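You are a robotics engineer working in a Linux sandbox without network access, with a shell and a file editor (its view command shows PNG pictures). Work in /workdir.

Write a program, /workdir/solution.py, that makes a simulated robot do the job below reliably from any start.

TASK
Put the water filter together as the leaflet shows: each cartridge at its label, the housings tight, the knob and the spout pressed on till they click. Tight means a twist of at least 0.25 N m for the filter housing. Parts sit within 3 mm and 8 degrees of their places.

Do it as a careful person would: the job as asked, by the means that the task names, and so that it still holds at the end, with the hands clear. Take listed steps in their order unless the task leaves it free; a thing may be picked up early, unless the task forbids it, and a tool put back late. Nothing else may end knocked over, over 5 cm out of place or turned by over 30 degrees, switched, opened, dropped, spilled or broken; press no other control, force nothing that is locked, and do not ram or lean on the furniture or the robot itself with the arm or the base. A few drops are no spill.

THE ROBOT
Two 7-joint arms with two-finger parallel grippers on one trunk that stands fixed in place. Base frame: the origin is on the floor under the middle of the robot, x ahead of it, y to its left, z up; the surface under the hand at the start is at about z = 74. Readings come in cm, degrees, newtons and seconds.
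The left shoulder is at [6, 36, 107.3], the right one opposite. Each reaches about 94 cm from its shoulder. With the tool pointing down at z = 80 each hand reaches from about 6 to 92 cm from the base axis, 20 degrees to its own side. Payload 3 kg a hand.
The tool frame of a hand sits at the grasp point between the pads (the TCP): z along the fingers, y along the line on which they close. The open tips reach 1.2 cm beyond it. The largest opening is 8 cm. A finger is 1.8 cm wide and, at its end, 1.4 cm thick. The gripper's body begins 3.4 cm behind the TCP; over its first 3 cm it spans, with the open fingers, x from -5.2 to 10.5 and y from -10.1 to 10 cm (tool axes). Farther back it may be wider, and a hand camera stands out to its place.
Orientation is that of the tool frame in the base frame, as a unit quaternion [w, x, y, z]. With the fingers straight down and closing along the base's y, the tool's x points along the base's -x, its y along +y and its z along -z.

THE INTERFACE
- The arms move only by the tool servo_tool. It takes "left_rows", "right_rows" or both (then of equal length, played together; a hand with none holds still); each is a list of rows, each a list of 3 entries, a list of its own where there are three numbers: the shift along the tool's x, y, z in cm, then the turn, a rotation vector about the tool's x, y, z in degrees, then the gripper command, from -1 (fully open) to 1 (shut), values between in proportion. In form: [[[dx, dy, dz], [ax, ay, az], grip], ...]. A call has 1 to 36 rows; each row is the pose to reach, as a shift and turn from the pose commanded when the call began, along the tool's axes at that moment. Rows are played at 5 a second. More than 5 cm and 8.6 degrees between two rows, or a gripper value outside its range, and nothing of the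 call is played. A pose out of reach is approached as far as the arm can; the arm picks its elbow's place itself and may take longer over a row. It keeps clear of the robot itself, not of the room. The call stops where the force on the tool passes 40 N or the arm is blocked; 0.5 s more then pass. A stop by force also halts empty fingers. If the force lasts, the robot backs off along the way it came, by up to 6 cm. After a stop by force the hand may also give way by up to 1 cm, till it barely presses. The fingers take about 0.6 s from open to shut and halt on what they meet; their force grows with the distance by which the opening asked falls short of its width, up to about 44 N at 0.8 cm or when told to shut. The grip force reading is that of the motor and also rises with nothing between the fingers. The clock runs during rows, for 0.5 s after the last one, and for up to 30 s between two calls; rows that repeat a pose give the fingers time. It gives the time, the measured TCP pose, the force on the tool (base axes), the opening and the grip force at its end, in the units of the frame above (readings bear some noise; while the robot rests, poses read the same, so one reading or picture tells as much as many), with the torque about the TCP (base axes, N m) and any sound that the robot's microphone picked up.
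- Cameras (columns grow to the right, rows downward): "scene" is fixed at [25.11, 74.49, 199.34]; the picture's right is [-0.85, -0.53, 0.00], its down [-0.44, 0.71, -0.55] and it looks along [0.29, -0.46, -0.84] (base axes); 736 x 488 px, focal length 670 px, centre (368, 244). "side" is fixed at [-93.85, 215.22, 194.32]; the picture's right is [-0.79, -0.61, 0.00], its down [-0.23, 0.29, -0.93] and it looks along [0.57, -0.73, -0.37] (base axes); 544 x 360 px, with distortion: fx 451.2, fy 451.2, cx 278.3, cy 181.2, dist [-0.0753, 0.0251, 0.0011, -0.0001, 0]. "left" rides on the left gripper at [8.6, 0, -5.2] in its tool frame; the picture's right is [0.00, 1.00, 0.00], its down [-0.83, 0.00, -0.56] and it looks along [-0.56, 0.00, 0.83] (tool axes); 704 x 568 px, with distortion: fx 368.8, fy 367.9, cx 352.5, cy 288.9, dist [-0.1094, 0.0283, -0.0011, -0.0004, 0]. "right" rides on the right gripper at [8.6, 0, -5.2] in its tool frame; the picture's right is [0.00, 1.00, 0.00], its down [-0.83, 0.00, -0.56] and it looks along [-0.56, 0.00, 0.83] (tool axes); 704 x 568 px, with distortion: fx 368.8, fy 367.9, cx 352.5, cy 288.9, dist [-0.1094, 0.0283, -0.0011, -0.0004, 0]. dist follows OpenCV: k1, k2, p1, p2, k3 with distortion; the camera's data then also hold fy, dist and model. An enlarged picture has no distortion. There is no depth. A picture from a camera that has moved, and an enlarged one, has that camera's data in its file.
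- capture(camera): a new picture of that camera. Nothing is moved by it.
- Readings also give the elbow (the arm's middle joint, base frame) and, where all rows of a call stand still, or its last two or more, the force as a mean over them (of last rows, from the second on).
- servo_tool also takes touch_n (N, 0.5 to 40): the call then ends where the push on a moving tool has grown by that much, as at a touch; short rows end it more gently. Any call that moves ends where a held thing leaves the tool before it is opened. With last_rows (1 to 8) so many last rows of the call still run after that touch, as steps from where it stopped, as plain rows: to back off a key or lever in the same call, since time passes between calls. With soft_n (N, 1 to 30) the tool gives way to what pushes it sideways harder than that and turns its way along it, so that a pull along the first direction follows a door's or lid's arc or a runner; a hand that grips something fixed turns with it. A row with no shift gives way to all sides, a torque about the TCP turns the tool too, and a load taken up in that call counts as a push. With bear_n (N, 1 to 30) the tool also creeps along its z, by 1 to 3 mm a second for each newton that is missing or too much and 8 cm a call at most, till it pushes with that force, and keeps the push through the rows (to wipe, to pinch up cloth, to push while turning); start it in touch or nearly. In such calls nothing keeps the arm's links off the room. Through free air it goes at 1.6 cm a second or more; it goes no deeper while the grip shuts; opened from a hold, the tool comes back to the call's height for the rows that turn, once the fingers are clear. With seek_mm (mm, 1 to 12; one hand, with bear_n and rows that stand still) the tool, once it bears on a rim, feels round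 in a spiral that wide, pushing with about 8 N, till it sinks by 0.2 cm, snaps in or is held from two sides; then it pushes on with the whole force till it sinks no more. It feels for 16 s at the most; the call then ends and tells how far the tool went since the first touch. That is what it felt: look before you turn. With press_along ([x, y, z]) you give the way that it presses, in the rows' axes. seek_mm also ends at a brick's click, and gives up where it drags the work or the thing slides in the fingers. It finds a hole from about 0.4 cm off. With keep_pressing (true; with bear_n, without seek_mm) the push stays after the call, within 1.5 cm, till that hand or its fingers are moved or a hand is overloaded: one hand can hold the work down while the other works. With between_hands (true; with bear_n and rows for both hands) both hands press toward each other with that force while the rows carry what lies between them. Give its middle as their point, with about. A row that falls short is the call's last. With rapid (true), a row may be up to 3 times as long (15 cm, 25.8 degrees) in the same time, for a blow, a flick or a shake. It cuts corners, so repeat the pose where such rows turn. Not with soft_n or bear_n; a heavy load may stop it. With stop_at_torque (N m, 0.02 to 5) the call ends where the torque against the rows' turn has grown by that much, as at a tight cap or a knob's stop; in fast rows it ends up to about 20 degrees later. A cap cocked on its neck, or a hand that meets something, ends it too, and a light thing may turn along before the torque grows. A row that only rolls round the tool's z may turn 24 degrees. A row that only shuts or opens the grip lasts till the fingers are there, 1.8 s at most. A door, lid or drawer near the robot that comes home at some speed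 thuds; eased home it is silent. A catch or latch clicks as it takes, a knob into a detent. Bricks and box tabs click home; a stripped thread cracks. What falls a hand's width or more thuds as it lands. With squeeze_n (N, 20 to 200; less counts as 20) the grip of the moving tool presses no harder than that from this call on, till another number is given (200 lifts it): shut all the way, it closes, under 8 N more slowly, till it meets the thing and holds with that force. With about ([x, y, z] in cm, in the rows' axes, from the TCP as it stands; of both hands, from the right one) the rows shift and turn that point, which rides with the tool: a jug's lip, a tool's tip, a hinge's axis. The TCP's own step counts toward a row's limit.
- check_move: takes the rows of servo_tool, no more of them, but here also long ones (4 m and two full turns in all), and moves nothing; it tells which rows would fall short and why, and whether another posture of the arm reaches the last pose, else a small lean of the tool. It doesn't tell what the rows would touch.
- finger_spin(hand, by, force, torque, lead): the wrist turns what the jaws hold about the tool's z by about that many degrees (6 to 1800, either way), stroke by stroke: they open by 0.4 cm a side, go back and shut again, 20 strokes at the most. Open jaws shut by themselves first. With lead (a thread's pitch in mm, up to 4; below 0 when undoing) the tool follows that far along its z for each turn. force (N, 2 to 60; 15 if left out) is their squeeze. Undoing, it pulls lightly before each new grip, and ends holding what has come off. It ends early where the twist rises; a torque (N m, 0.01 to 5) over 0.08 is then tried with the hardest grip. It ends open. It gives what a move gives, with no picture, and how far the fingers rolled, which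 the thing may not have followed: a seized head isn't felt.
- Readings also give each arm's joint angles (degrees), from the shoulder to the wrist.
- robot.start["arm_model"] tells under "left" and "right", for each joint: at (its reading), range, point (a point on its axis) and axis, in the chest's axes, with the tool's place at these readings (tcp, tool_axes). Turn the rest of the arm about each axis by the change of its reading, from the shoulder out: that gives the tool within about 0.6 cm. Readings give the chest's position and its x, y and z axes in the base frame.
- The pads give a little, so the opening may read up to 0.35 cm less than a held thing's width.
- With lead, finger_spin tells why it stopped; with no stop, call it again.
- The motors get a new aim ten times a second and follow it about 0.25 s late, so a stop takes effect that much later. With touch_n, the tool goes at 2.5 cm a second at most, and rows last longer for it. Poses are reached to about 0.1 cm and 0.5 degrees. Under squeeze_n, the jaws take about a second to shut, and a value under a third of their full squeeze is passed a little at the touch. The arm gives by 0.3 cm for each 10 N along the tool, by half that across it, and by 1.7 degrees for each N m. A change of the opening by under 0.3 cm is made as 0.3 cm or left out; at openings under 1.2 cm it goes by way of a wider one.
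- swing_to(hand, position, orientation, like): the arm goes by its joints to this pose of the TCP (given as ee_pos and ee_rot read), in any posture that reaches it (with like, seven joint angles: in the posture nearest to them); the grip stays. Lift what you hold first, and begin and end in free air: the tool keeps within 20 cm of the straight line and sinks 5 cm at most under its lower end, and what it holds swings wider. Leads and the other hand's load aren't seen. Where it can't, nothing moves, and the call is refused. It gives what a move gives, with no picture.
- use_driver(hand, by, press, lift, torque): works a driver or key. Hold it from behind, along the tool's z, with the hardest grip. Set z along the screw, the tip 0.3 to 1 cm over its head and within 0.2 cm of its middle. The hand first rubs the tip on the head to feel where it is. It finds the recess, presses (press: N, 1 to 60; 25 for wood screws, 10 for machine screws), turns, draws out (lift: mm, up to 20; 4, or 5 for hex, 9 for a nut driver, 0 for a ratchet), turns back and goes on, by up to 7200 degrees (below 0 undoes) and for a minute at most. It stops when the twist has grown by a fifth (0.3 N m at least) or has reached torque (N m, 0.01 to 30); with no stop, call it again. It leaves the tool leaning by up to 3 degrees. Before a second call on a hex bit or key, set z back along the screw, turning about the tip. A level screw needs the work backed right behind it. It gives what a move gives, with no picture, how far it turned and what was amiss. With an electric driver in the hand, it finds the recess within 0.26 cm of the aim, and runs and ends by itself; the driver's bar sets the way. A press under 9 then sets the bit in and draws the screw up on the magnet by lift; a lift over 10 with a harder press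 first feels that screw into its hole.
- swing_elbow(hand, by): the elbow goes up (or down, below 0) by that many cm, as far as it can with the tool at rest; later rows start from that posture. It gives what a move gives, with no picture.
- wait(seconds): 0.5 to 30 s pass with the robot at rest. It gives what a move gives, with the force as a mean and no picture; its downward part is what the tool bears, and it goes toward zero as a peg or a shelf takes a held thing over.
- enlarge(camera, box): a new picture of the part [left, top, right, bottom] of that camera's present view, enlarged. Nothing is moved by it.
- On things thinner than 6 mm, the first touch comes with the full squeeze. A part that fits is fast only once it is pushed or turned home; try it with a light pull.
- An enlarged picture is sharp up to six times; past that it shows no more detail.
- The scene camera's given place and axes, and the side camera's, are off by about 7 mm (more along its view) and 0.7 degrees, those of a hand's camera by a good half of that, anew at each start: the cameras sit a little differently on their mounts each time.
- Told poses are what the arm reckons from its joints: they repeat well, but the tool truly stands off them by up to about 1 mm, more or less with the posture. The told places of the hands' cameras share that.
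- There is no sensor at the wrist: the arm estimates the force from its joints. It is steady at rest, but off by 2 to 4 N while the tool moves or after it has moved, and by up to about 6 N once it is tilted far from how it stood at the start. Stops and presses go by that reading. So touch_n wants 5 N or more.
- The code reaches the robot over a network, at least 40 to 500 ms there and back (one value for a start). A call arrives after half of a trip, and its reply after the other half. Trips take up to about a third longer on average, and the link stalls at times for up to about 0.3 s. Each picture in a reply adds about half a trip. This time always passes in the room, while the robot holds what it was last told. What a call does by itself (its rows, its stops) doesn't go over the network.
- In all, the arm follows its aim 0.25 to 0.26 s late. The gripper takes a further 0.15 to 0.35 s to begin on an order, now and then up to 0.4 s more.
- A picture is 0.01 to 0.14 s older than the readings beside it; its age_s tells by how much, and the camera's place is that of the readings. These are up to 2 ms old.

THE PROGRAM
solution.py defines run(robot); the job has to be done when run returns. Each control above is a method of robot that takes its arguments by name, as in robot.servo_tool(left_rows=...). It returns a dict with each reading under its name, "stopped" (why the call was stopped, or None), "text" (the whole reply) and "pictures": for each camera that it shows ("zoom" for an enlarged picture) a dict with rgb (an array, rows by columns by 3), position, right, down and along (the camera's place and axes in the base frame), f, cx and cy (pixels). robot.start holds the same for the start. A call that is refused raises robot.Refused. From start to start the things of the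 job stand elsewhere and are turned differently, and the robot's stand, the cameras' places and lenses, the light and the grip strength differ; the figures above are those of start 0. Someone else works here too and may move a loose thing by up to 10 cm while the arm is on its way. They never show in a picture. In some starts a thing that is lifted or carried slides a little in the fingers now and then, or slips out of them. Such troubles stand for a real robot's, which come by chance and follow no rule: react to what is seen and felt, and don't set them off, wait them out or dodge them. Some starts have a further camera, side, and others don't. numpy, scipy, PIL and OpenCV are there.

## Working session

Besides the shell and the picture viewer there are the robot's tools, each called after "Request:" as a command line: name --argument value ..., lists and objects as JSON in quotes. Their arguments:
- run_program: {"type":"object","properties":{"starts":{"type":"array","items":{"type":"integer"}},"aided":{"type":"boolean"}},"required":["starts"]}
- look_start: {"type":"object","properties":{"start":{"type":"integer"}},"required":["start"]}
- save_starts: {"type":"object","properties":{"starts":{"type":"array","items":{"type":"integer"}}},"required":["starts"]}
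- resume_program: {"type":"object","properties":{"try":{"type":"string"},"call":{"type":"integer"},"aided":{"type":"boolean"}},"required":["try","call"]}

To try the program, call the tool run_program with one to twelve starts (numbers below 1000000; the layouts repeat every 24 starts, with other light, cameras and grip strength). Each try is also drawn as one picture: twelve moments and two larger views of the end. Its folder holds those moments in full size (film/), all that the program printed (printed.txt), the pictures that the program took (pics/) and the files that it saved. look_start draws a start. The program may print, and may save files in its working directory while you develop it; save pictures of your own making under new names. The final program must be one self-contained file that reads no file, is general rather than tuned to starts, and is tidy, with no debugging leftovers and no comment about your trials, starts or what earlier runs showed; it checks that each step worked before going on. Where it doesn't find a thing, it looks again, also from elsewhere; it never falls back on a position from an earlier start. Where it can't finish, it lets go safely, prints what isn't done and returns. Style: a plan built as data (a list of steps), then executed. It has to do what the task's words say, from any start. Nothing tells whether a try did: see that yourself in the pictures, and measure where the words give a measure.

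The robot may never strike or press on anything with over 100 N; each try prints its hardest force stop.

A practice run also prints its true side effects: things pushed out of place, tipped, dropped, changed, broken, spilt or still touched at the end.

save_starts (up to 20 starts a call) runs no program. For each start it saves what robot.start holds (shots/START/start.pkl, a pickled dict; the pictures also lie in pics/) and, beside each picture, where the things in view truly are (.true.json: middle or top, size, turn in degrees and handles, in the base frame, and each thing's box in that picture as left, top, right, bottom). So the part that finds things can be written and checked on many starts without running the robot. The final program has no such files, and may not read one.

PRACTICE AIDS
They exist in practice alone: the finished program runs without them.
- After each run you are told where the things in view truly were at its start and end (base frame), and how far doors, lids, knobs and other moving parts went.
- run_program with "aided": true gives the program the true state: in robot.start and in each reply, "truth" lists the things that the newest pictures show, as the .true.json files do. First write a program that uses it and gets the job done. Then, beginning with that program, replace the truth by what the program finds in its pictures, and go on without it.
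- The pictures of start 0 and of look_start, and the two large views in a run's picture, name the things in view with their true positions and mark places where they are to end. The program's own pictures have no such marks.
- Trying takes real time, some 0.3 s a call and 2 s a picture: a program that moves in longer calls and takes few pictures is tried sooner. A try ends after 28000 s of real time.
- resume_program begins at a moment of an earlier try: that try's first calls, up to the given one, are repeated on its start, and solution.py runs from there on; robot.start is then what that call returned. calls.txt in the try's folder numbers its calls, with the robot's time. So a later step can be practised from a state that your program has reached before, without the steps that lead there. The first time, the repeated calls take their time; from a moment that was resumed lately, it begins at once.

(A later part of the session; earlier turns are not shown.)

```bash
cd /workdir; cat src/00_head.py src/10_geometry.py src/20_arm.py
```

```text
"""Puts the three-stage water filter together as its leaflet shows.

The hand cameras are calibrated on the base's labels, the table is surveyed, and the steps of
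PLAN are carried out in order. Each part is found, stood upright if need be, fitted and looked
at again. Lengths are in cm, angles in degrees and forces in N, all in the robot's base frame.
"""
import re
from contextlib import suppress
from copy import copy
from dataclasses import dataclass
from functools import cached_property, partial
from itertools import groupby, islice, permutations, product
from typing import Callable, NamedTuple

import cv2
import numpy as np
from scipy.ndimage import gaussian_filter1d
from scipy.spatial.transform import Rotation


# ------------------------------------------------------------------------------------ geometry

X, Y, Z = np.eye(3)
DOWN = np.diag([-1.0, 1.0, -1.0])


class Setback(Exception):
    """A step did not go as planned; it may work after a new look."""


def length(v):
    return np.linalg.norm(v, axis=-1)


def unit(v):
    return v / np.maximum(length(v), 1e-9)[..., None]


def turn(vector):
    """The rotation matrix of a rotation vector."""
    return Rotation.from_rotvec(vector, degrees=True).as_matrix()


def turn_vector(matrix):
    return Rotation.from_matrix(matrix).as_rotvec(degrees=True)


def angle_between(a, b):
    return np.degrees(np.arctan2(length(np.cross(a, b)), np.sum(a * b, axis=-1)))


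def swing(a, b):
    """The shortest rotation that takes direction a to direction b."""
    return turn(unit(np.cross(a, b) + 1e-8 * X) * angle_between(a, b))


def heading(degrees):
    return np.array([np.cos(np.radians(degrees)), np.sin(np.radians(degrees)), 0.0])


def bearing(v):
    return np.degrees(np.arctan2(v[..., 1], v[..., 0]))


def wrap(degrees, middle=0.0):
    return (degrees - middle + 180) % 360 - 180 + middle


def lattice(*axes):
    return np.array(list(product(*axes)), float)


class Pose(NamedTuple):
    """A place p and axes R (its columns); both may be stacks."""
    p: np.ndarray
    R: np.ndarray

    def place(self, local):
        return self.p + np.asarray(local, float) @ self.R.T

    def local(self, points):
        return (points - self.p) @ self.R

    def times(self, other):
        return Pose(self.place(other.p), self.R @ other.R)

    def inverse(self):
        return Pose(-self.p @ self.R, self.R.T)

    def shifted(self, shift):
        return Pose(self.p + shift, self.R)

    def item(self, index):
        return Pose(self.p[index], self.R[index])

    def nudged(self, change):
        """Shifted and turned along its own axes by six numbers."""
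        return self.times(Pose(change[:3], turn(change[3:6])))


def level(x, y, z, yaw=0.0):
    return Pose(np.array([x, y, z], float), turn(yaw * Z))


def stack(poses):
    return Pose(np.array([pose.p for pose in poses]), np.array([pose.R for pose in poses]))


class Cylinder(NamedTuple):
    centre: np.ndarray
    axis: np.ndarray
    radius: float
    half: float

    def moved(self, pose):
        return Cylinder(pose.place(self.centre), pose.R @ self.axis, self.radius, self.half)

    def distance(self, points):
        offset = points - self.centre
        along = offset @ self.axis
        side = np.sqrt(np.maximum((offset ** 2).sum(-1) - along ** 2, 0)) - self.radius
        end = np.abs(along) - self.half
        return np.hypot(np.maximum(side, 0), np.maximum(end, 0)) + np.minimum(np.maximum(side, end), 0)


class Box(NamedTuple):
    pose: Pose
    half: tuple

    def moved(self, pose):
        return Box(pose.times(self.pose), self.half)

    def distance(self, points):
        out = np.abs(self.pose.local(points)) - self.half
        return length(np.maximum(out, 0)) + np.minimum(out.max(-1), 0)


def block(low, high):
    low, high = np.array(low, float), np.array(high, float)
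    return Box(level(*(low + high) / 2), (high - low) / 2)


def post(foot, radius, height):
    return Cylinder(np.array(foot, float) + height / 2 * Z, Z, radius, height / 2)


def rod(start, end, radius):
    return Cylinder((start + end) / 2, unit(end - start), radius, length(end - start) / 2)


# ---------------------------------------------------------------------------------------- arms

FULL_OPENING = 8.0
TIP = 1.2
CAMERA_PLACE = np.array([8.6, 0.0, -5.2])
CAMERA_LEAN = 34.2
REST_POSTURE = [0, -47, 0, 158, 0, 69, 0]
EASY_LOW = (-180, -180, -180, 38, -125, 6, -360)        # within these the elbow and the wrist stay bent
EASY_HIGH = (180, 180, 180, 180, 125, 180, 360)


def finger_balls(opening):
    """Both fingers as balls (x, y, z, radius) in the tool's axes; a radius includes its margin."""
    balls = []
    for z, x, side, share in product(np.linspace(TIP, -3.4, 7), (-0.9, 0, 0.9), (-1, 1), (0, 0.5, 1)):
        thickness = np.interp(-z, (0.9, 2.5), (1.5, 2.7))
        balls.append((x, side * (opening / 2 + share * thickness), z, 0.08 if z > -1 else 0.25))
    return np.array(balls)


def body_balls():
    """The gripper's body, its camera and the wrist's last link."""
    across = np.linspace(-9.5, 9.5, 13)
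    return np.vstack([
        lattice((-1.3, 0, 1.3), across, (-4.2,), (1.3,)),
        lattice((-1.2, 1.2), across * 0.93, (-6.2, -9.2), (2.1,)),
        lattice((-4.6,), (-1.2, 0, 1.2), (-4.7, -6.2, -7.6), (1.3,)),
        lattice((8.7, 10.1), (-0.7, 0.7), (-6.0, -7.4), (1.6,)),
        [(7, 0, -7.8, 1.6), (5, 0, -8.8, 1.6)],
        lattice((0,), (-6.5, 6.5), (-12.5,), (4.2,)),
        lattice((0,), (0,), (-13, -17, -21, -25), (5.5,)),
    ])


BODY_BALLS = body_balls()


def twist_of(R):
    """The tool's turn about the vertical, counted from fingers down with the camera behind."""
    quaternion = Rotation.from_matrix(R @ DOWN).as_quat()
    return np.degrees(2 * np.arctan2(quaternion[..., 2], quaternion[..., 3]))


def tool_axes(twist, pitch=0.0):
    """Fingers down, turned by twist, their tips swung away from the camera's side by pitch."""
    return turn(twist * Z) @ turn(-pitch * Y) @ DOWN


def viewpoint(target, distance, twist, slant):
    """The tool's pose from which its camera sees target, slanted from the vertical along twist."""
    R = tool_axes(twist, slant - CAMERA_LEAN)
    return Pose(target - R @ (CAMERA_PLACE + distance * turn(-CAMERA_LEAN * Y) @ Z), R)


class Chain:
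    """An arm's kinematics, for many poses at once. The left arm mirrors the right one."""

    def __init__(self, start, name):
        self.side = 1 if name == "left" else -1
        model = start["arm_model"][name]
        chest = Pose(np.array(start["chest position"]), np.array(start["chest axes"]).T)
        self.at = np.array(model["at"])
        self.low, self.high = np.array(model["range"]).T
        self.points = chest.place(model["point"])
        self.axes = unit(np.array(model["axis"]) @ chest.R.T)
        self.tool = chest.times(Pose(np.array(model["tcp"]), np.array(model["tool_axes"]).T))

    def forward(self, angles):
        """The joints' places and axes and the tool's pose."""
        R, shift = np.tile(np.eye(3), (len(angles), 1, 1)), np.zeros((len(angles), 3))
        points, axes = [], []
        for point, axis, change in zip(self.points, self.axes, (angles - self.at).T):
            points.append(R @ point + shift)
            axes.append(R @ axis)
            R = R @ turn(np.outer(change, axis))
            shift = points[-1] - R @ point
        return np.stack(points, 1), np.stack(axes, 1), Pose(R @ self.tool.p + shift, R @ self.tool.R)

    def twist(self, pose):
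        """The pose's twist, on the side of the full turn that the last joint can reach."""
        return wrap(twist_of(pose.R), bearing(pose.p - self.points[0]) - 45 * self.side)

    def nearer(self, angles, poses, weights):
        """The angles after one least-squares step toward a stack of poses, and how far off they were before."""
        points, axes, tool = self.forward(angles)
        error = np.hstack([(poses.p - tool.p) / 30, np.radians(turn_vector(poses.R @ tool.R.transpose(0, 2, 1)))])
        columns = np.concatenate([np.cross(axes, tool.p[:, None] - points) / 30, axes], 2) * weights[:, None]
        normal = columns.transpose(0, 2, 1) @ columns + 1e-3 * np.eye(6)
        change = np.degrees((columns @ np.linalg.solve(normal, error[..., None]))[..., 0]) * weights
        change *= np.minimum(1, 25 / (np.abs(change).max(1, keepdims=True) + 1e-9))
        return np.clip(angles + change, self.low, self.high), length(error)

    def solve(self, poses):
        """For a stack of poses: the joints' angles with the elbow up, and the room left in the joints."""
        facing = bearing(poses.p - self.points[0])
        angles = np.tile([0.0, 25, 0, 110, 0, 45, 0], (len(facing), 1))
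        angles[:, 0], angles[:, 6] = -self.side * facing, self.side * (self.twist(poses) - facing)
        for _ in range(16):
            angles, error = self.nearer(angles, poses, np.array([1, 1, 0.15, 1, 1, 1, 1]))
        room = np.minimum(angles - np.maximum(self.low, EASY_LOW), np.minimum(self.high, EASY_HIGH) - angles)
        return angles, np.where(error < 0.01, room.min(1), -1.0)

    def follow(self, angles, poses):
        """The angles at each of these poses, as the arm comes to them one by one with the least turning."""
        found = [np.array([angles])]
        for pose in poses:
            half_way = self.nearer(found[-1], stack([pose]), np.ones(7))[0]
            found.append(self.nearer(half_way, stack([pose]), np.ones(7))[0])
        return np.vstack(found[1:])

    def balls(self, angles):
        """Forearm and wrist as balls in the base frame, the elbow's first: their centres (poses x balls x 3) and radii."""
        points, axes, _ = self.forward(angles)
        elbow, wrist, across = points[:, 3], points[:, 5], axes[:, 5]
        centres = [wrist + share * (elbow - wrist) for share in (1, 0.8, 0.6, 0.4, 0.2, 0)]
        centres += [wrist + side * 6.5 * across + share * (elbow - wrist) for side in (-1, 1) for share in (0, 0.2)]
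        return np.stack(centres, 1), np.array([11.5, 8.5, 7.5, 7, 6.5, 6.5, 6, 5.5, 6, 5.5])


def clearances(centres, radii, solids):
    """The gap between each set of balls and each solid (sets x solids), counted up to a few cm."""
    middle = centres.mean(1)
    extent = (length(centres - middle[:, None]) + radii).max(1)
    gaps = np.full((len(centres), len(solids)), 5.0)
    for k, solid in enumerate(solids):
        near = solid.distance(middle) < extent + 3
        if near.any():
            gaps[near, k] = (solid.distance(centres[near]) - radii).min(1)
    return gaps


def carried(poses, balls):
    """Balls that ride with the tool, at each of its poses."""
    return poses.p[:, None] + balls[:, :3] @ poses.R.transpose(0, 2, 1), balls[:, 3]


def tip_depth(R):
    """How high the tool stands over a floor that its fingertips just clear."""
    return np.abs(R[2]) @ (0.9, 0, TIP) + 0.12


def way_up(R):
    """The way up that keeps a thing midway between the fingers."""
    return unit(Z - R[..., 2:, 1] * R[..., 1])


class Arm:
    """One arm: its readings, its moves and its camera."""

    def __init__(self, robot, name):
        self.robot, self.name = robot, name
        self.chain = Chain(robot.start, name)
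        self.side = self.chain.side
        self.reply = robot.start
        self.opening = FULL_OPENING
        self.held = self.source = None
        self.mount = np.zeros(6)
        self.white = None
        self.clicked = False
        self.shunned = []

    def read(self, what):
        return self.reply[f"{self.name}_{what}"]

    @property
    def pose(self):
        w, x, y, z = self.read("ee_rot")
        return Pose(np.array(self.read("ee_pos")), Rotation.from_quat([x, y, z, w]).as_matrix())

    @property
    def width(self):
        return self.read("gripper_width")

    @property
    def lost_hold(self):
        return "left the tool" in (self.reply["stopped"] or "")

    def order(self, control, **arguments):
        try:
            self.reply = getattr(self.robot, control)(**arguments)
        except self.robot.Refused as refusal:
            raise Setback(f"the {self.name} arm refused a move: {refusal}") from None
        self.clicked |= bool(re.search("heard.*(click|snap)", self.reply["text"]))

    def rows(self, poses):
        """The poses as rows; their turns count on past half a turn."""
        here, grip, rows, last = self.pose, float(np.clip(1 - self.opening / 4, -1, 1)), [], np.zeros(3)
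        for pose in poses:
            vector = turn_vector(here.R.T @ pose.R)
            last = min(vector, vector - 360 * unit(vector), key=lambda option: length(option - last))
            rows.append([here.local(pose.p).tolist(), last.tolist(), grip])
        return {f"{self.name}_rows": rows}

    def play(self, poses, **options):
        """Plays poses as rows; tells whether the last one was reached without a stop."""
        for _ in range(len(poses) // 36 + 6):
            self.order("servo_tool", **self.rows(poses[:36]), **options)
            if self.lost_hold and not self.held:
                # A seal's light hold may be told as lost when it is not; a picture decides that later.
                poses = poses[length(stack(poses[:36]).p - self.pose.p).argmin():]
            elif self.reply["stopped"] or "out of reach" in self.reply["text"]:
                break
            elif not (poses := poses[36:]):
                return True
        return False

    def between(self, start, goal, step, sweep):
        """Poses from start to goal; twist and lean change evenly, the way the wrist can go."""
        twists = [self.chain.twist(pose) for pose in (start, goal)]
        if length(turn_vector(start.R.T @ goal.R)) < 20:
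            twists[1] = wrap(twists[1], twists[0])
        leans = [turn_vector(pose.R @ tool_axes(twist).T) for pose, twist in zip((start, goal), twists)]
        turning = np.hypot(twists[1] - twists[0], 1.2 * length(leans[1] - leans[0]))
        count = int(np.ceil(max(length(goal.p - start.p) / step, turning / sweep, 1)))
        return [Pose(start.p + share * (goal.p - start.p),
                     turn(leans[0] + share * (leans[1] - leans[0])) @ tool_axes(np.interp(share, (0, 1), twists)))
                for share in np.arange(1, count + 1) / count]

    def along(self, way, step, sweep):
        return [pose for start, goal in zip(way, way[1:]) for pose in self.between(start, goal, step, sweep)]

    def line(self, goal, step=2.0, **options):
        return self.play(self.between(self.pose, goal, step, 6) + [goal], **options)

    def settle(self, goal):
        """Takes out what is left between the tool and its goal."""
        for _ in range(3):
            if length(self.pose.p - goal.p) > 0.055 or length(turn_vector(goal.R.T @ self.pose.R)) > 0.4:
                self.line(goal)

    def grip(self, opening, **options):
        self.opening = opening
        self.play([self.pose], **options)

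    def look(self):
        height, width = self.robot.start["pictures"][self.name]["rgb"].shape[:2]
        return View(self.robot.enlarge(camera=self.name, box=[0, 0, width, height])["pictures"]["zoom"], self)

    def pause(self, seconds=0.5):
        self.order("wait", seconds=seconds)

    def reaches(self, way):
        """Asks the robot whether it can follow these poses from where it stands."""
        poses = self.along([self.pose] + way, 25, 30)
        return len(poses) <= 36 and "hand would fall short" not in self.robot.check_move(**self.rows(poses))["text"]

    def gaps(self, poses, solids, opening):
        """For a stack of poses: the gaps of the fingers and of the rest, and the joints' room."""
        angles, room = self.chain.solve(poses)
        fingers = clearances(*carried(poses, finger_balls(opening)), solids)
        rest = np.minimum(clearances(*carried(poses, BODY_BALLS), solids), clearances(*self.chain.balls(angles), solids))
        return fingers, rest, room

    def strain(self, poses, solids, opening, rises=(0,)):
        """How awkward each of a stack of poses is, and the way up from it; infinite for what can't be done."""
        cost = (angle_between(poses.R[:, :, 2], -Z) / 45) ** 2
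        for pose in self.shunned:
            cost += 8 * ramp(length(turn_vector(poses.R @ pose.R.T)), 40, 10) * (length(poses.p - pose.p) < 8)
        for rise in rises:
            live = np.flatnonzero(cost < np.inf)
            if len(live):
                some = Pose(poses.p[live] + rise * way_up(poses.R[live]), poses.R[live])
                fingers, rest, room = self.gaps(some, solids, opening)
                tight = 2 * ramp(fingers, 0.7, 0) ** 2 + 3 * ramp(rest, 2.5, 0) ** 2
                cost[live] += np.where((np.minimum(fingers, rest).min(1) < 0) | (room < 4), np.inf,
                                       (tight.sum(1) + 4 * ramp(room, 30, 4) ** 2) / len(rises))
        return cost

    def route(self, start, goal, solids):
        """The lowest free way up, across and down, if need be by way of a place nearer the robot."""
        def slack(poses):
            poses = stack(poses)
            fingers, rest, room = self.gaps(poses, solids, max(self.width, self.opening))
            load = clearances(*carried(poses, self.held.balls), solids) if self.held else fingers
            return np.where(room < 0, -9, np.minimum(np.minimum(fingers, load) - 1.2, rest - 0.7).min(1))

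        allowed = np.minimum(slack([start, goal]) - 0.25, 0)
        if allowed[1] < -8:
            return None
        floor = min(start.p[2], goal.p[2])
        for least, detour, rise in product((0, max(allowed.min(), -0.9)), (None, 0.75, 0.55), (0, 3, 6, 10, 14, 19, 25, 32)):
            over = [Pose(np.append(pose.p[:2], max(pose.p[2], floor + rise)), pose.R) for pose in (start, goal)]
            middle = []
            if detour:
                hub = (over[0].p + over[1].p) / 2 * (1, 0.7, 1)
                hub[0] = max(detour * hub[0], 42)
                middle = [Pose(hub, start.R), Pose(hub, goal.R)]
            legs = [[start, over[0]], [over[0], *middle, over[1]], [over[1], goal]]
            limits = (allowed[0] if allowed[0] > -8 else -99, least, allowed[1])
            if all(slack(self.along(legs[k], 2.0, 8)).min() >= limits[k] for k in (1, 0, 2)):
                return [over[0], *middle, over[1], goal]
        return None

    def travel(self, goal, solids, step=4.0):
        """Goes to goal through free air, and halts wherever the elbow has to be brought back up."""
        self.straighten(solids)
        way = self.route(self.pose, goal, solids)
        if way is None or not self.reaches(way):
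            self.shunned.append(goal)
            raise Setback(f"the {self.name} hand has no free way to {goal.p.round()}")
        poses = self.along([self.pose] + way, step, 7.5)
        while poses:
            strays = self.strays(self.chain.follow(self.read("joint angles"), poses[:30]), solids)
            count = max(np.append(strays > 1, True).argmax(), 2)
            piece, poses = poses[:count], poses[count:]
            if not self.play(piece + piece[-1:]):
                if not self.lost_hold:
                    self.shunned.append(goal)
                raise Setback(f"the {self.name} hand was stopped on its way: {self.reply['stopped']}")
            self.straighten(solids)

    def strays(self, angles, solids):
        """How far the elbow is from its planned place at these angles, as a share of what the room there allows."""
        planned, radii = self.chain.balls(self.chain.solve(self.chain.forward(angles)[2])[0])
        allowed = np.clip(clearances(planned, radii, solids).min(1), 1.5, 5)
        return length(self.chain.balls(angles)[0] - planned)[:, 0] / allowed

    def swing_to(self, pose, angles):
        x, y, z, w = Rotation.from_matrix(pose.R).as_quat()
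        self.order("swing_to", hand=self.name, position=pose.p.tolist(), orientation=[w, x, y, z], like=list(angles))

    def straighten(self, solids):
        """Brings the elbow back up, with the tool at rest, where it has strayed aside."""
        now, planned = np.array(self.read("joint angles")), self.chain.solve(stack([self.pose]))[0][0]
        if self.strays(now[None], solids)[0] > 0.6:
            with suppress(Setback):
                if length(self.chain.forward((now + planned)[None] / 2)[2].p[0] - self.pose.p) < 1:
                    self.swing_to(self.pose, planned)
                else:
                    self.order("swing_elbow", hand=self.name, by=10)

    def unwind(self):
        """Rolls the tool about its own z till its last joint is back in the middle of its turn."""
        change = self.side * self.read("joint angles")[6]
        rolls = np.linspace(0, change, int(abs(change) / 15) + 2)
        self.play([self.pose.nudged(np.array([0, 0, 0, 0, 0, roll])) for roll in [*rolls[1:], change]])

    def park(self, solids):
        place = Pose(np.array([36.0, self.side * 38, 108]), DOWN)
        if length(self.pose.p - place.p) > 1:
            with suppress(Setback):
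                self.travel(place, solids)
            if length(self.pose.p - place.p) > 15:
                raise Setback(f"the {self.name} hand can't be drawn back")
            if length(self.pose.p - place.p) > 1 or np.abs(np.subtract(self.read("joint angles"), REST_POSTURE)).max() > 40:
                self.swing_to(place, REST_POSTURE)
```

```bash
cd /workdir; cat src/30_vision.py src/40_shapes.py
```

```text
# -------------------------------------------------------------------------------------- vision

TO_TONES = np.float32([[1, 0, 0], [-1, -1, 1], [0, 1, 0]])
FIXED = 1e-3
MOUNT_SPREAD = (0.3, 0.3, 0.6, 0.3, 0.3, 0.3)


BLUE, GREEN, YELLOW, RED, BLACK, WHITE, GLASS, PALE, WOOD, PINE, TINTED, NOT_PINE = range(12)


def ramp(value, zero, one):
    return np.clip((value - zero) / (one - zero), 0, 1)


def colour_shares(tones):
    """How far tones are each of the colours above, from 0 to 1."""
    red, blue, light = np.moveaxis(tones, -1, 0)
    wood = ramp(red - blue, 0.25, 0.55)
    is_blue = ramp(blue - red, 0.05, 0.35) * ramp(blue, -0.05, 0.1)
    green = ramp(-red, 0.12, 0.3) * ramp(-blue, 0.05, 0.2)
    yellow = ramp(-blue - 1.5 * red, 0.15, 0.4) * ramp(-blue, 0.45, 0.65)
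    pale = (1 - wood) * (1 - is_blue) * (1 - green)
    white = pale * ramp(red - blue, 0.35, 0.2) * ramp(light, -1.1, -0.6)
    glass = ramp(red - blue, 0.55, 0.35) * (1 - green) * ramp(-light, 0.2, 0.5)
    pine = wood * ramp(-red - blue, 0.01, 0.08) * ramp(red / (0.01 + abs(blue)), 0.9, 0.75) * (1 - yellow)
    is_red = ramp(red + blue, 0.17, 0.35) * ramp(red, 0.3, 0.5)
    return is_blue, green, yellow, is_red, pale * ramp(-light, 1.0, 1.4), white, glass, pale, wood, pine, 1 - white, 1 - pine


class View:
    """One undistorted picture of a hand's camera.

    Its tones are log red over green, log blue over green and log green, against the white of
    the camera's first picture.
    """

    def __init__(self, picture, arm):
        left, _, right = np.linalg.svd(np.array([picture["right"], picture["down"], picture["along"]]).T)
        self.told, self.arm, self.tool = Pose(np.array(picture["position"]), left @ right), arm, arm.pose
        self.focal, self.middle = picture["f"], np.array([picture["cx"], picture["cy"]]) - 0.5
        self.rgb = cv2.GaussianBlur(picture["rgb"].astype(np.float32), (0, 0), 0.6) + 5
        self.size = np.array(self.rgb.shape[1::-1])
        self.update()
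        if arm.white is None:
            logs = np.log(self.rgb).reshape(-1, 3)
            arm.white = np.median(logs[np.argsort(logs[:, 2])[int(0.96 * len(logs)):int(0.99 * len(logs))]], 0)
        self.open = np.ones(self.rgb.shape[:2], np.uint8)
        fingers = finger_balls(arm.width)[:, :3] * (1.25, 1, 1)
        for side, (low, high) in product((-1, 1), ((-1.2, 2), (-4, -1))):
            piece = fingers[(side * fingers[:, 1] > 0) & (low < fingers[:, 2]) & (fingers[:, 2] < high)]
            self.cover(arm.pose.place(piece), 0.2)
        self.cover(arm.pose.place(lattice((-2, 2.2), (-10, 10), (-3.4,))), 0.1)

    def update(self):
        self.pose = self.told.nudged(self.arm.mount)

    def project(self, points):
        local = self.pose.local(points)
        return local[..., :2] * (self.focal / np.maximum(local[..., 2:], 0.5)) + self.middle

    def cover(self, points, margin):
        """Sets aside the pixels in and round the outline of these points."""
        if len(points):
            hull = cv2.convexHull(np.clip(self.project(points), -2e4, 2e4).astype(np.int32))
            scale = self.focal / length(points - self.pose.p).mean()
            cv2.fillConvexPoly(self.open, hull, 0)
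            cv2.polylines(self.open, [hull], True, 0, max(1, int(2 * margin * scale)))

    def without(self, bodies):
        """The same picture with these sets of points set aside."""
        view = copy(self)
        view.shares, view.open = self.shares, self.open.copy()
        for points in bodies:
            if (self.pose.local(points)[:, 2] > 1).all():
                view.cover(points, 0.15)
        return view

    def shows(self, pixels):
        index = np.clip(pixels + 0.5, 0, self.size - 1).astype(int)
        return (np.abs(pixels - self.size / 2) < self.size / 2 - 4).all(-1) & (self.open[index[..., 1], index[..., 0]] > 0)

    def colours(self, pixels):
        flat = pixels.reshape(-1, 2).astype(np.float32)
        grid = np.resize(flat, (len(flat) // 512 + 1, 512, 2))
        colours = cv2.remap(self.rgb, grid, None, cv2.INTER_LINEAR, borderMode=cv2.BORDER_REPLICATE)
        return colours.reshape(-1, 3)[:len(flat)].reshape(*pixels.shape[:-1], 3)

    def tones(self, points):
        """The tones at these points, and which of them are in sight."""
        pixels = self.project(points)
        return (np.log(self.colours(pixels)) - self.arm.white) @ TO_TONES, self.shows(pixels)

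    @cached_property
    def shares(self):
        tones = (np.log(self.rgb) - self.arm.white) @ TO_TONES
        return np.stack([(255 * share).astype(np.uint8) for share in colour_shares(tones)], -1)

    def shades(self, points, colours):
        """How far these points show the colours asked for, and which of them are in sight."""
        pixels = self.project(points)
        index = np.clip(pixels + 0.5, 0, self.size - 1).astype(int)
        return self.shares[index[..., 1], index[..., 0], colours] / 255, self.shows(pixels)

    def edges(self, points, tangents, reach):
        """The nearest strong edge across each outline point, averaged along its tangent's length.

        Gives its offset in cm, the direction of that offset, and its strength (0 for none).
        """
        sight = points - self.pose.p
        across = unit(np.cross(sight, tangents))
        pixels = self.project(points)
        scale = self.project(points + 0.01 * across) - pixels
        run = self.project(points + tangents) - pixels
        normal = unit(np.stack([-run[:, 1], run[:, 0]], 1))
        scale = (scale * normal).sum(1) / 0.01
        span = max(reach * np.abs(scale).mean(), 1.5)
        blur = max(span / 5, 0.7, self.focal / 900)
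        steps = np.arange(-24, 25) * (span + 2 * blur) / 24
        line = pixels[:, None] + normal[:, None] * steps[:, None]
        colours = self.colours(line + np.linspace(-1, 1, 5)[:, None, None, None] * run[:, None]).mean(0)
        tones = colours / colours.mean(1, keepdims=True) @ TO_TONES * (1, 1, 0.45)
        pitch = steps[1] - steps[0]
        slope = length(gaussian_filter1d(tones, blur / pitch, axis=1, order=1, mode="nearest")) * blur / pitch * 2.5
        peaks = (slope[:, 1:-1] > slope[:, :-2]) & (slope[:, 1:-1] >= slope[:, 2:]) & (np.abs(steps[1:-1]) <= span)
        best = (slope[:, 1:-1] * peaks * np.exp(-0.5 * (steps[1:-1] / span) ** 2)).argmax(1) + 1
        before, top, after = (slope[np.arange(len(best)), best + k] for k in (-1, 0, 1))
        offset = steps[best] + pitch * np.clip(0.5 * (before - after) / np.minimum(before - 2 * top + after, -1e-9), -1, 1)
        return offset / scale, across, top * peaks.any(1)


def unhidden(points, eye, solids):
    """Which points have a free line of sight to the eye."""
    ray = points[:, None] + unit(eye - points)[:, None] * np.geomspace(0.3, 16, 16)[:, None]
    free = np.ones(len(points), bool)
    for solid in solids:
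        if len(points) and solid.distance(ray[0, 8]) < 22:
            free &= solid.distance(ray).min(1) > 0
    return free


def fit_outline(pose, outline, views, spread, reaches, solids=(), hub=None, calibrate=False):
    """Moves a pose till the outline lies on the pictures' edges.

    outline(eye) gives points and tangents in the pose's axes; spread tells how far the pose may
    be off along and about them, or those of hub. With calibrate, the camera's mount is corrected
    as well. Gives the pose and the share of the outline in sight that lies on edges.
    """
    hub = hub or pose
    inner = hub.inverse().times(pose)
    spread = np.concatenate([spread, MOUNT_SPREAD if calibrate else []])
    change, share = np.zeros(len(spread)), 0.0
    if calibrate:
        change[6:] = views[0].arm.mount
    for reach in reaches:
        now, rows, offsets, weights, noises = hub.nudged(change).times(inner), [], [], [], []
        for view in views:
            points, tangents = outline(now.local(view.pose.p))
            points, tangents = now.place(points), tangents @ now.R.T
            keep = view.shows(view.project(points)) & unhidden(points, view.pose.p, solids)
            if keep.sum() < 4:
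                continue
            points = points[keep]
            offset, across, strength = view.edges(points, tangents[keep], reach)
            row = [across @ hub.R, np.radians(np.cross(points - hub.nudged(change).p, across)) @ hub.R]
            if calibrate:
                row += [-across @ view.pose.R, -np.radians(np.cross(points - view.pose.p, across)) @ view.pose.R]
            rows.append(np.hstack(row))
            offsets.append(offset)
            weights.append(ramp(strength, 0.03, 0.15))
            noises.append(np.hypot(max(reach / 4, 0.03), 0.4 * length(points - view.pose.p) / view.focal))
        if not rows:
            return now, 0.0
        rows, offsets, weights, noises = (np.concatenate(each) for each in (rows, offsets, weights, noises))
        step = np.zeros(len(spread))
        for _ in range(6):
            misfit = (offsets - rows @ step) / noises
            trust = weights / (1 + misfit ** 2) ** 1.5 / noises ** 2 / 3
            step = np.linalg.solve(rows.T @ (rows * trust[:, None]) + np.diag(spread ** -2.0),
                                   rows.T @ (trust * offsets) - change / spread ** 2)
        change += step
        share = (weights * (np.abs(misfit) < 2)).sum() / (len(weights) + 8)
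        if calibrate:
            views[0].arm.mount = change[6:].copy()
            for view in views:
                view.update()
    return hub.nudged(change).times(inner), share


def centre_camera(arm, views):
    """Shifts the camera's mount sideways till the two pads show where they are."""
    points, tangents = join([segment((0.9, y, -0.3), (0.9, y, 0.8), 6) for y in np.array([-1, 1]) * (arm.width / 2 + 0.95)])
    for reach in (0.35, 0.2):
        shifts = []
        for view in views:
            offset, across, _ = view.edges(view.tool.place(points), tangents @ view.tool.R.T, reach)
            shifts.append((offset / (across @ view.pose.R[:, 0])).reshape(2, -1))
        arm.mount[0] -= np.median(np.hstack(shifts), 1).mean()
        for view in views:
            view.update()


def join(pieces):
    return tuple(np.concatenate(each) for each in zip(*pieces))


def segment(start, end, count):
    start, end = np.array(start, float), np.array(end, float)
    return start + np.outer((np.arange(count) + 0.5) / count, end - start), np.tile((end - start) / count, (count, 1))


def spokes(count):
    angles = np.arange(count) * 2 * np.pi / count
    return np.stack([np.cos(angles), np.sin(angles), 0 * angles], 1)


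def rim(eye, centre, radius, half=0, count=32):
    """A level circle: all of it, its half that faces the eye (1) or the other half (-1)."""
    out = spokes(count)
    points = centre + radius * out
    keep = half * (out * unit(eye - points)).sum(1) >= 0
    return points[keep], 0.08 * radius * np.cross(Z, out)[keep]


def flanks(eye, centre, radius, low, high, count):
    """The two straight edges of an upright cylinder's outline."""
    toward = (eye - centre) * (1, 1, 0)
    if length(toward) < radius + 1.5:
        return np.zeros((0, 3)), np.zeros((0, 3))
    apart = np.degrees(np.arccos(radius / length(toward)))
    feet = [centre + radius * heading(bearing(toward) + side * apart) for side in (-1, 1)]
    return join([segment(foot + low * Z, foot + high * Z, count) for foot in feet])


class Skin(NamedTuple):
    """Points on and round a thing, with the way each faces, the colour it shows and its weight."""
    points: np.ndarray
    normals: np.ndarray
    colours: np.ndarray
    weights: np.ndarray


def patch(points, normals, colour, weight):
    points = np.array(points, float).reshape(-1, 3)
    return points, np.broadcast_to(normals, points.shape), np.full(len(points), colour), np.full(len(points), weight / len(points))


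def band(radius, heights, colour, weight):
    return patch([radius * spokes(12) + z * Z for z in heights], np.tile(spokes(12), (len(heights), 1)), colour, weight)


def face(z, radii, colour, weight):
    return patch([radius * spokes(12) + z * Z for radius in radii], np.sign(z) * Z, colour, weight)


def skin_of(*patches):
    return Skin(*join(patches))


def likeness(poses, skin, views):
    """For a stack of poses: the share of the skin that shows its colours, and in how many views it is seen."""
    axes = poses.R.transpose(0, 2, 1)
    points, normals = poses.p[:, None] + skin.points @ axes, skin.normals @ axes
    total, looks = np.zeros((2, len(points)))
    for view in views:
        facing = np.maximum((normals @ unit(view.pose.p - poses.p)[..., None])[..., 0], 0) * skin.weights
        facing /= facing.sum(1, keepdims=True) + 1e-9
        shares, seen = view.shades(points, skin.colours)
        total += (facing * seen * shares).sum(1)
        looks += (facing * seen).sum(1)
    return total / (looks + 0.15), looks


def climb(pose, rate, spread, rounds=9):
    """The pose near this one that rate(poses) puts highest, by ever narrower sampling; and its rating."""
    draws = np.random.default_rng(0).normal(size=(rounds, 60, 6)) * spread
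    for narrowing, changes in zip(np.geomspace(1, 0.15, rounds), draws):
        changes = narrowing * changes
        ratings = rate(Pose(pose.place(changes[:, :3]), pose.R @ turn(changes[:, 3:])))
        pose = pose.nudged(changes[np.argsort(ratings)[-7:]].mean(0))
    return pose, rate(stack([pose]))[0]


def spot(skin, views, places, yaws):
    """The level pose, near one of these places and yaws, at which a skin matches best; and its likeness."""
    def rate(poses):
        return likeness(poses, skin, views)[0]

    ratings = np.array([rate(Pose(places, turn(yaw * Z)[None])) for yaw in yaws])
    spread = (1, 1, 0, 0, 0, 3 if len(yaws) > 1 else 0)
    return max((climb(level(*places[ratings[k].argmax()], yaws[k]), rate, spread) for k in np.argsort(ratings.max(1))[-3:]),
               key=lambda found: found[1])


# ---------------------------------------------------------------------------- what stands about

TABLE = 74.0
BOARD_TOP = TABLE + 1.2
PEG_SHOULDER = TABLE + 2.1
BASE_TOP = TABLE + 3.5

# The base's axes: x along it toward the spout's end, y away from the labels, z from its top.
NECKS = [np.array([x, 0.0, 0.0]) for x in (-12.0, -3.5, 5.0)]
LABELS = [neck - 4.7 * Y for neck in NECKS]
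STEM = np.array([12.5, 3.6, 0.0])
SOCKET = np.array([12.5, -2.8, 0.0])
HOLDER = np.array([7.5, -2.2, 0.0])
SLOPE = np.array([0.0, 9.6, 26.5])


@dataclass(eq=False)
class Shape:
    """How a thing looks and what room it takes, in its own axes."""
    name: str
    skin: Skin
    outline: Callable
    solids: list


def frame(half_x, half_y, step=2.5):
    """Points along the sides of a level rectangle."""
    xs, ys = (np.linspace(-half, half, int(2 * half / step) + 2) for half in (half_x, half_y))
    return np.vstack([lattice(xs, (-half_y, half_y), (0,)), lattice((-half_x, half_x), ys[1:-1], (0,))])


def rectangle(middle, half_x, half_y, step):
    corners = np.array([(-1, -1, 0), (1, -1, 0), (1, 1, 0), (-1, 1, 0)]) * (half_x, half_y, 0) + middle
    return join([segment(corners[k - 1], corners[k], round(2 * (half_y, half_x)[k % 2] / step) + 2) for k in range(4)])


def board(name, solids):
    skin = skin_of(patch([frame(11.2, 9.2), frame(11.2, 9.2) * 0.8], Z, PINE, 1), patch(frame(13, 11), Z, NOT_PINE, 0.6))
    return Shape(name, skin, lambda eye: rectangle(0, 12, 10, 1), [block((-12, -10, -1.2), (12, 10, 0)), *solids])


ROOM = Shape(
    "room",
    skin_of(*[patch(np.vstack([lattice(np.arange(-55, -3, 3), side * np.array([0.7, 2]), (0,)),
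                               lattice(side * np.array([-0.7, -2]), np.r_[3:30:2, 92:115:2], (0,))]), Z, colour, 1)
              for side, colour in ((1, WOOD), (-1, PALE))]),
    lambda eye: join([segment(-55 * X, 0 * X, 40), segment(0 * Y, 118 * Y, 80)]),
    [block((-82, -9, -50), (9, 200, 0)), block((0.8, -9, -50), (50, 200, 200)), block((-150, -50, -50), (9, -0.8, 200))])

LEAFLET = Shape(
    "leaflet",
    skin_of(patch([x * X + 0.04 * SLOPE for x in np.linspace(-20.3, 20.3, 15)], Z, WHITE, 1),
            patch(lattice(np.linspace(-20, 20, 15), (-0.8, -2), (0,)), Z, WOOD, 0.7),
            *[patch([side * x * X + share * SLOPE for side in (-1, 1) for share in np.arange(0.03, 0.4, 0.05)], Z, colour, 0.6)
              for x, colour in ((19, WHITE), (20.5, WHITE), (22, TINTED))]),
    lambda eye: join([segment(-21 * X, 21 * X, 40), *[segment(x * X, x * X + SLOPE, 20) for x in (-21, 21)]]),
    [block((-21, 0, 0), (21, length(SLOPE), 0)).moved(Pose(foot * Y, swing(Y, SLOPE * (1, side, 1))))
     for foot, side in ((0, 1), (2 * SLOPE[1], -1))] + [block((-21, 4.8, 0), (21, 14.4, 13))])

BASE = Shape(
    "base",
    skin_of(patch(frame(15.3, 5.9), Z, WHITE, 1), patch(frame(17, 7.5), Z, TINTED, 0.6),
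            patch(lattice(np.linspace(-14, 9, 12), (-3.3,), (0,)), Z, WHITE, 0.3),
            patch([label + (x, y, 0) for label in LABELS for x in (-3.1, 0, 3.1) for y in (-0.6, 0.6)], Z, TINTED, 0.5),
            patch(frame(19, 10) - 3.5 * Z, Z, WOOD, 0.5)),
    lambda eye: join([rectangle(label, 3.5, 0.89, 0.55) for label in LABELS]),
    [block((-16, -6.5, -3.5), (16, 6.5, 0)), post(STEM, 0.4, 1.6), post(SOCKET, 1.08, 2.2),
     *[post(neck, radius, height) for neck in NECKS for radius, height in ((2.33, 1.3), (0.5, 2.8))]])

SEAL_BOARD = board("seal board", [post((x, -5, 0), *size) for x in (-8.5, 0, 8.5) for size in ((2.72, 0.9), (2.2, 1.25))])
SPOUT_BOARD = board("spout board", [post(HOLDER, 1.1, 3.5)])
```

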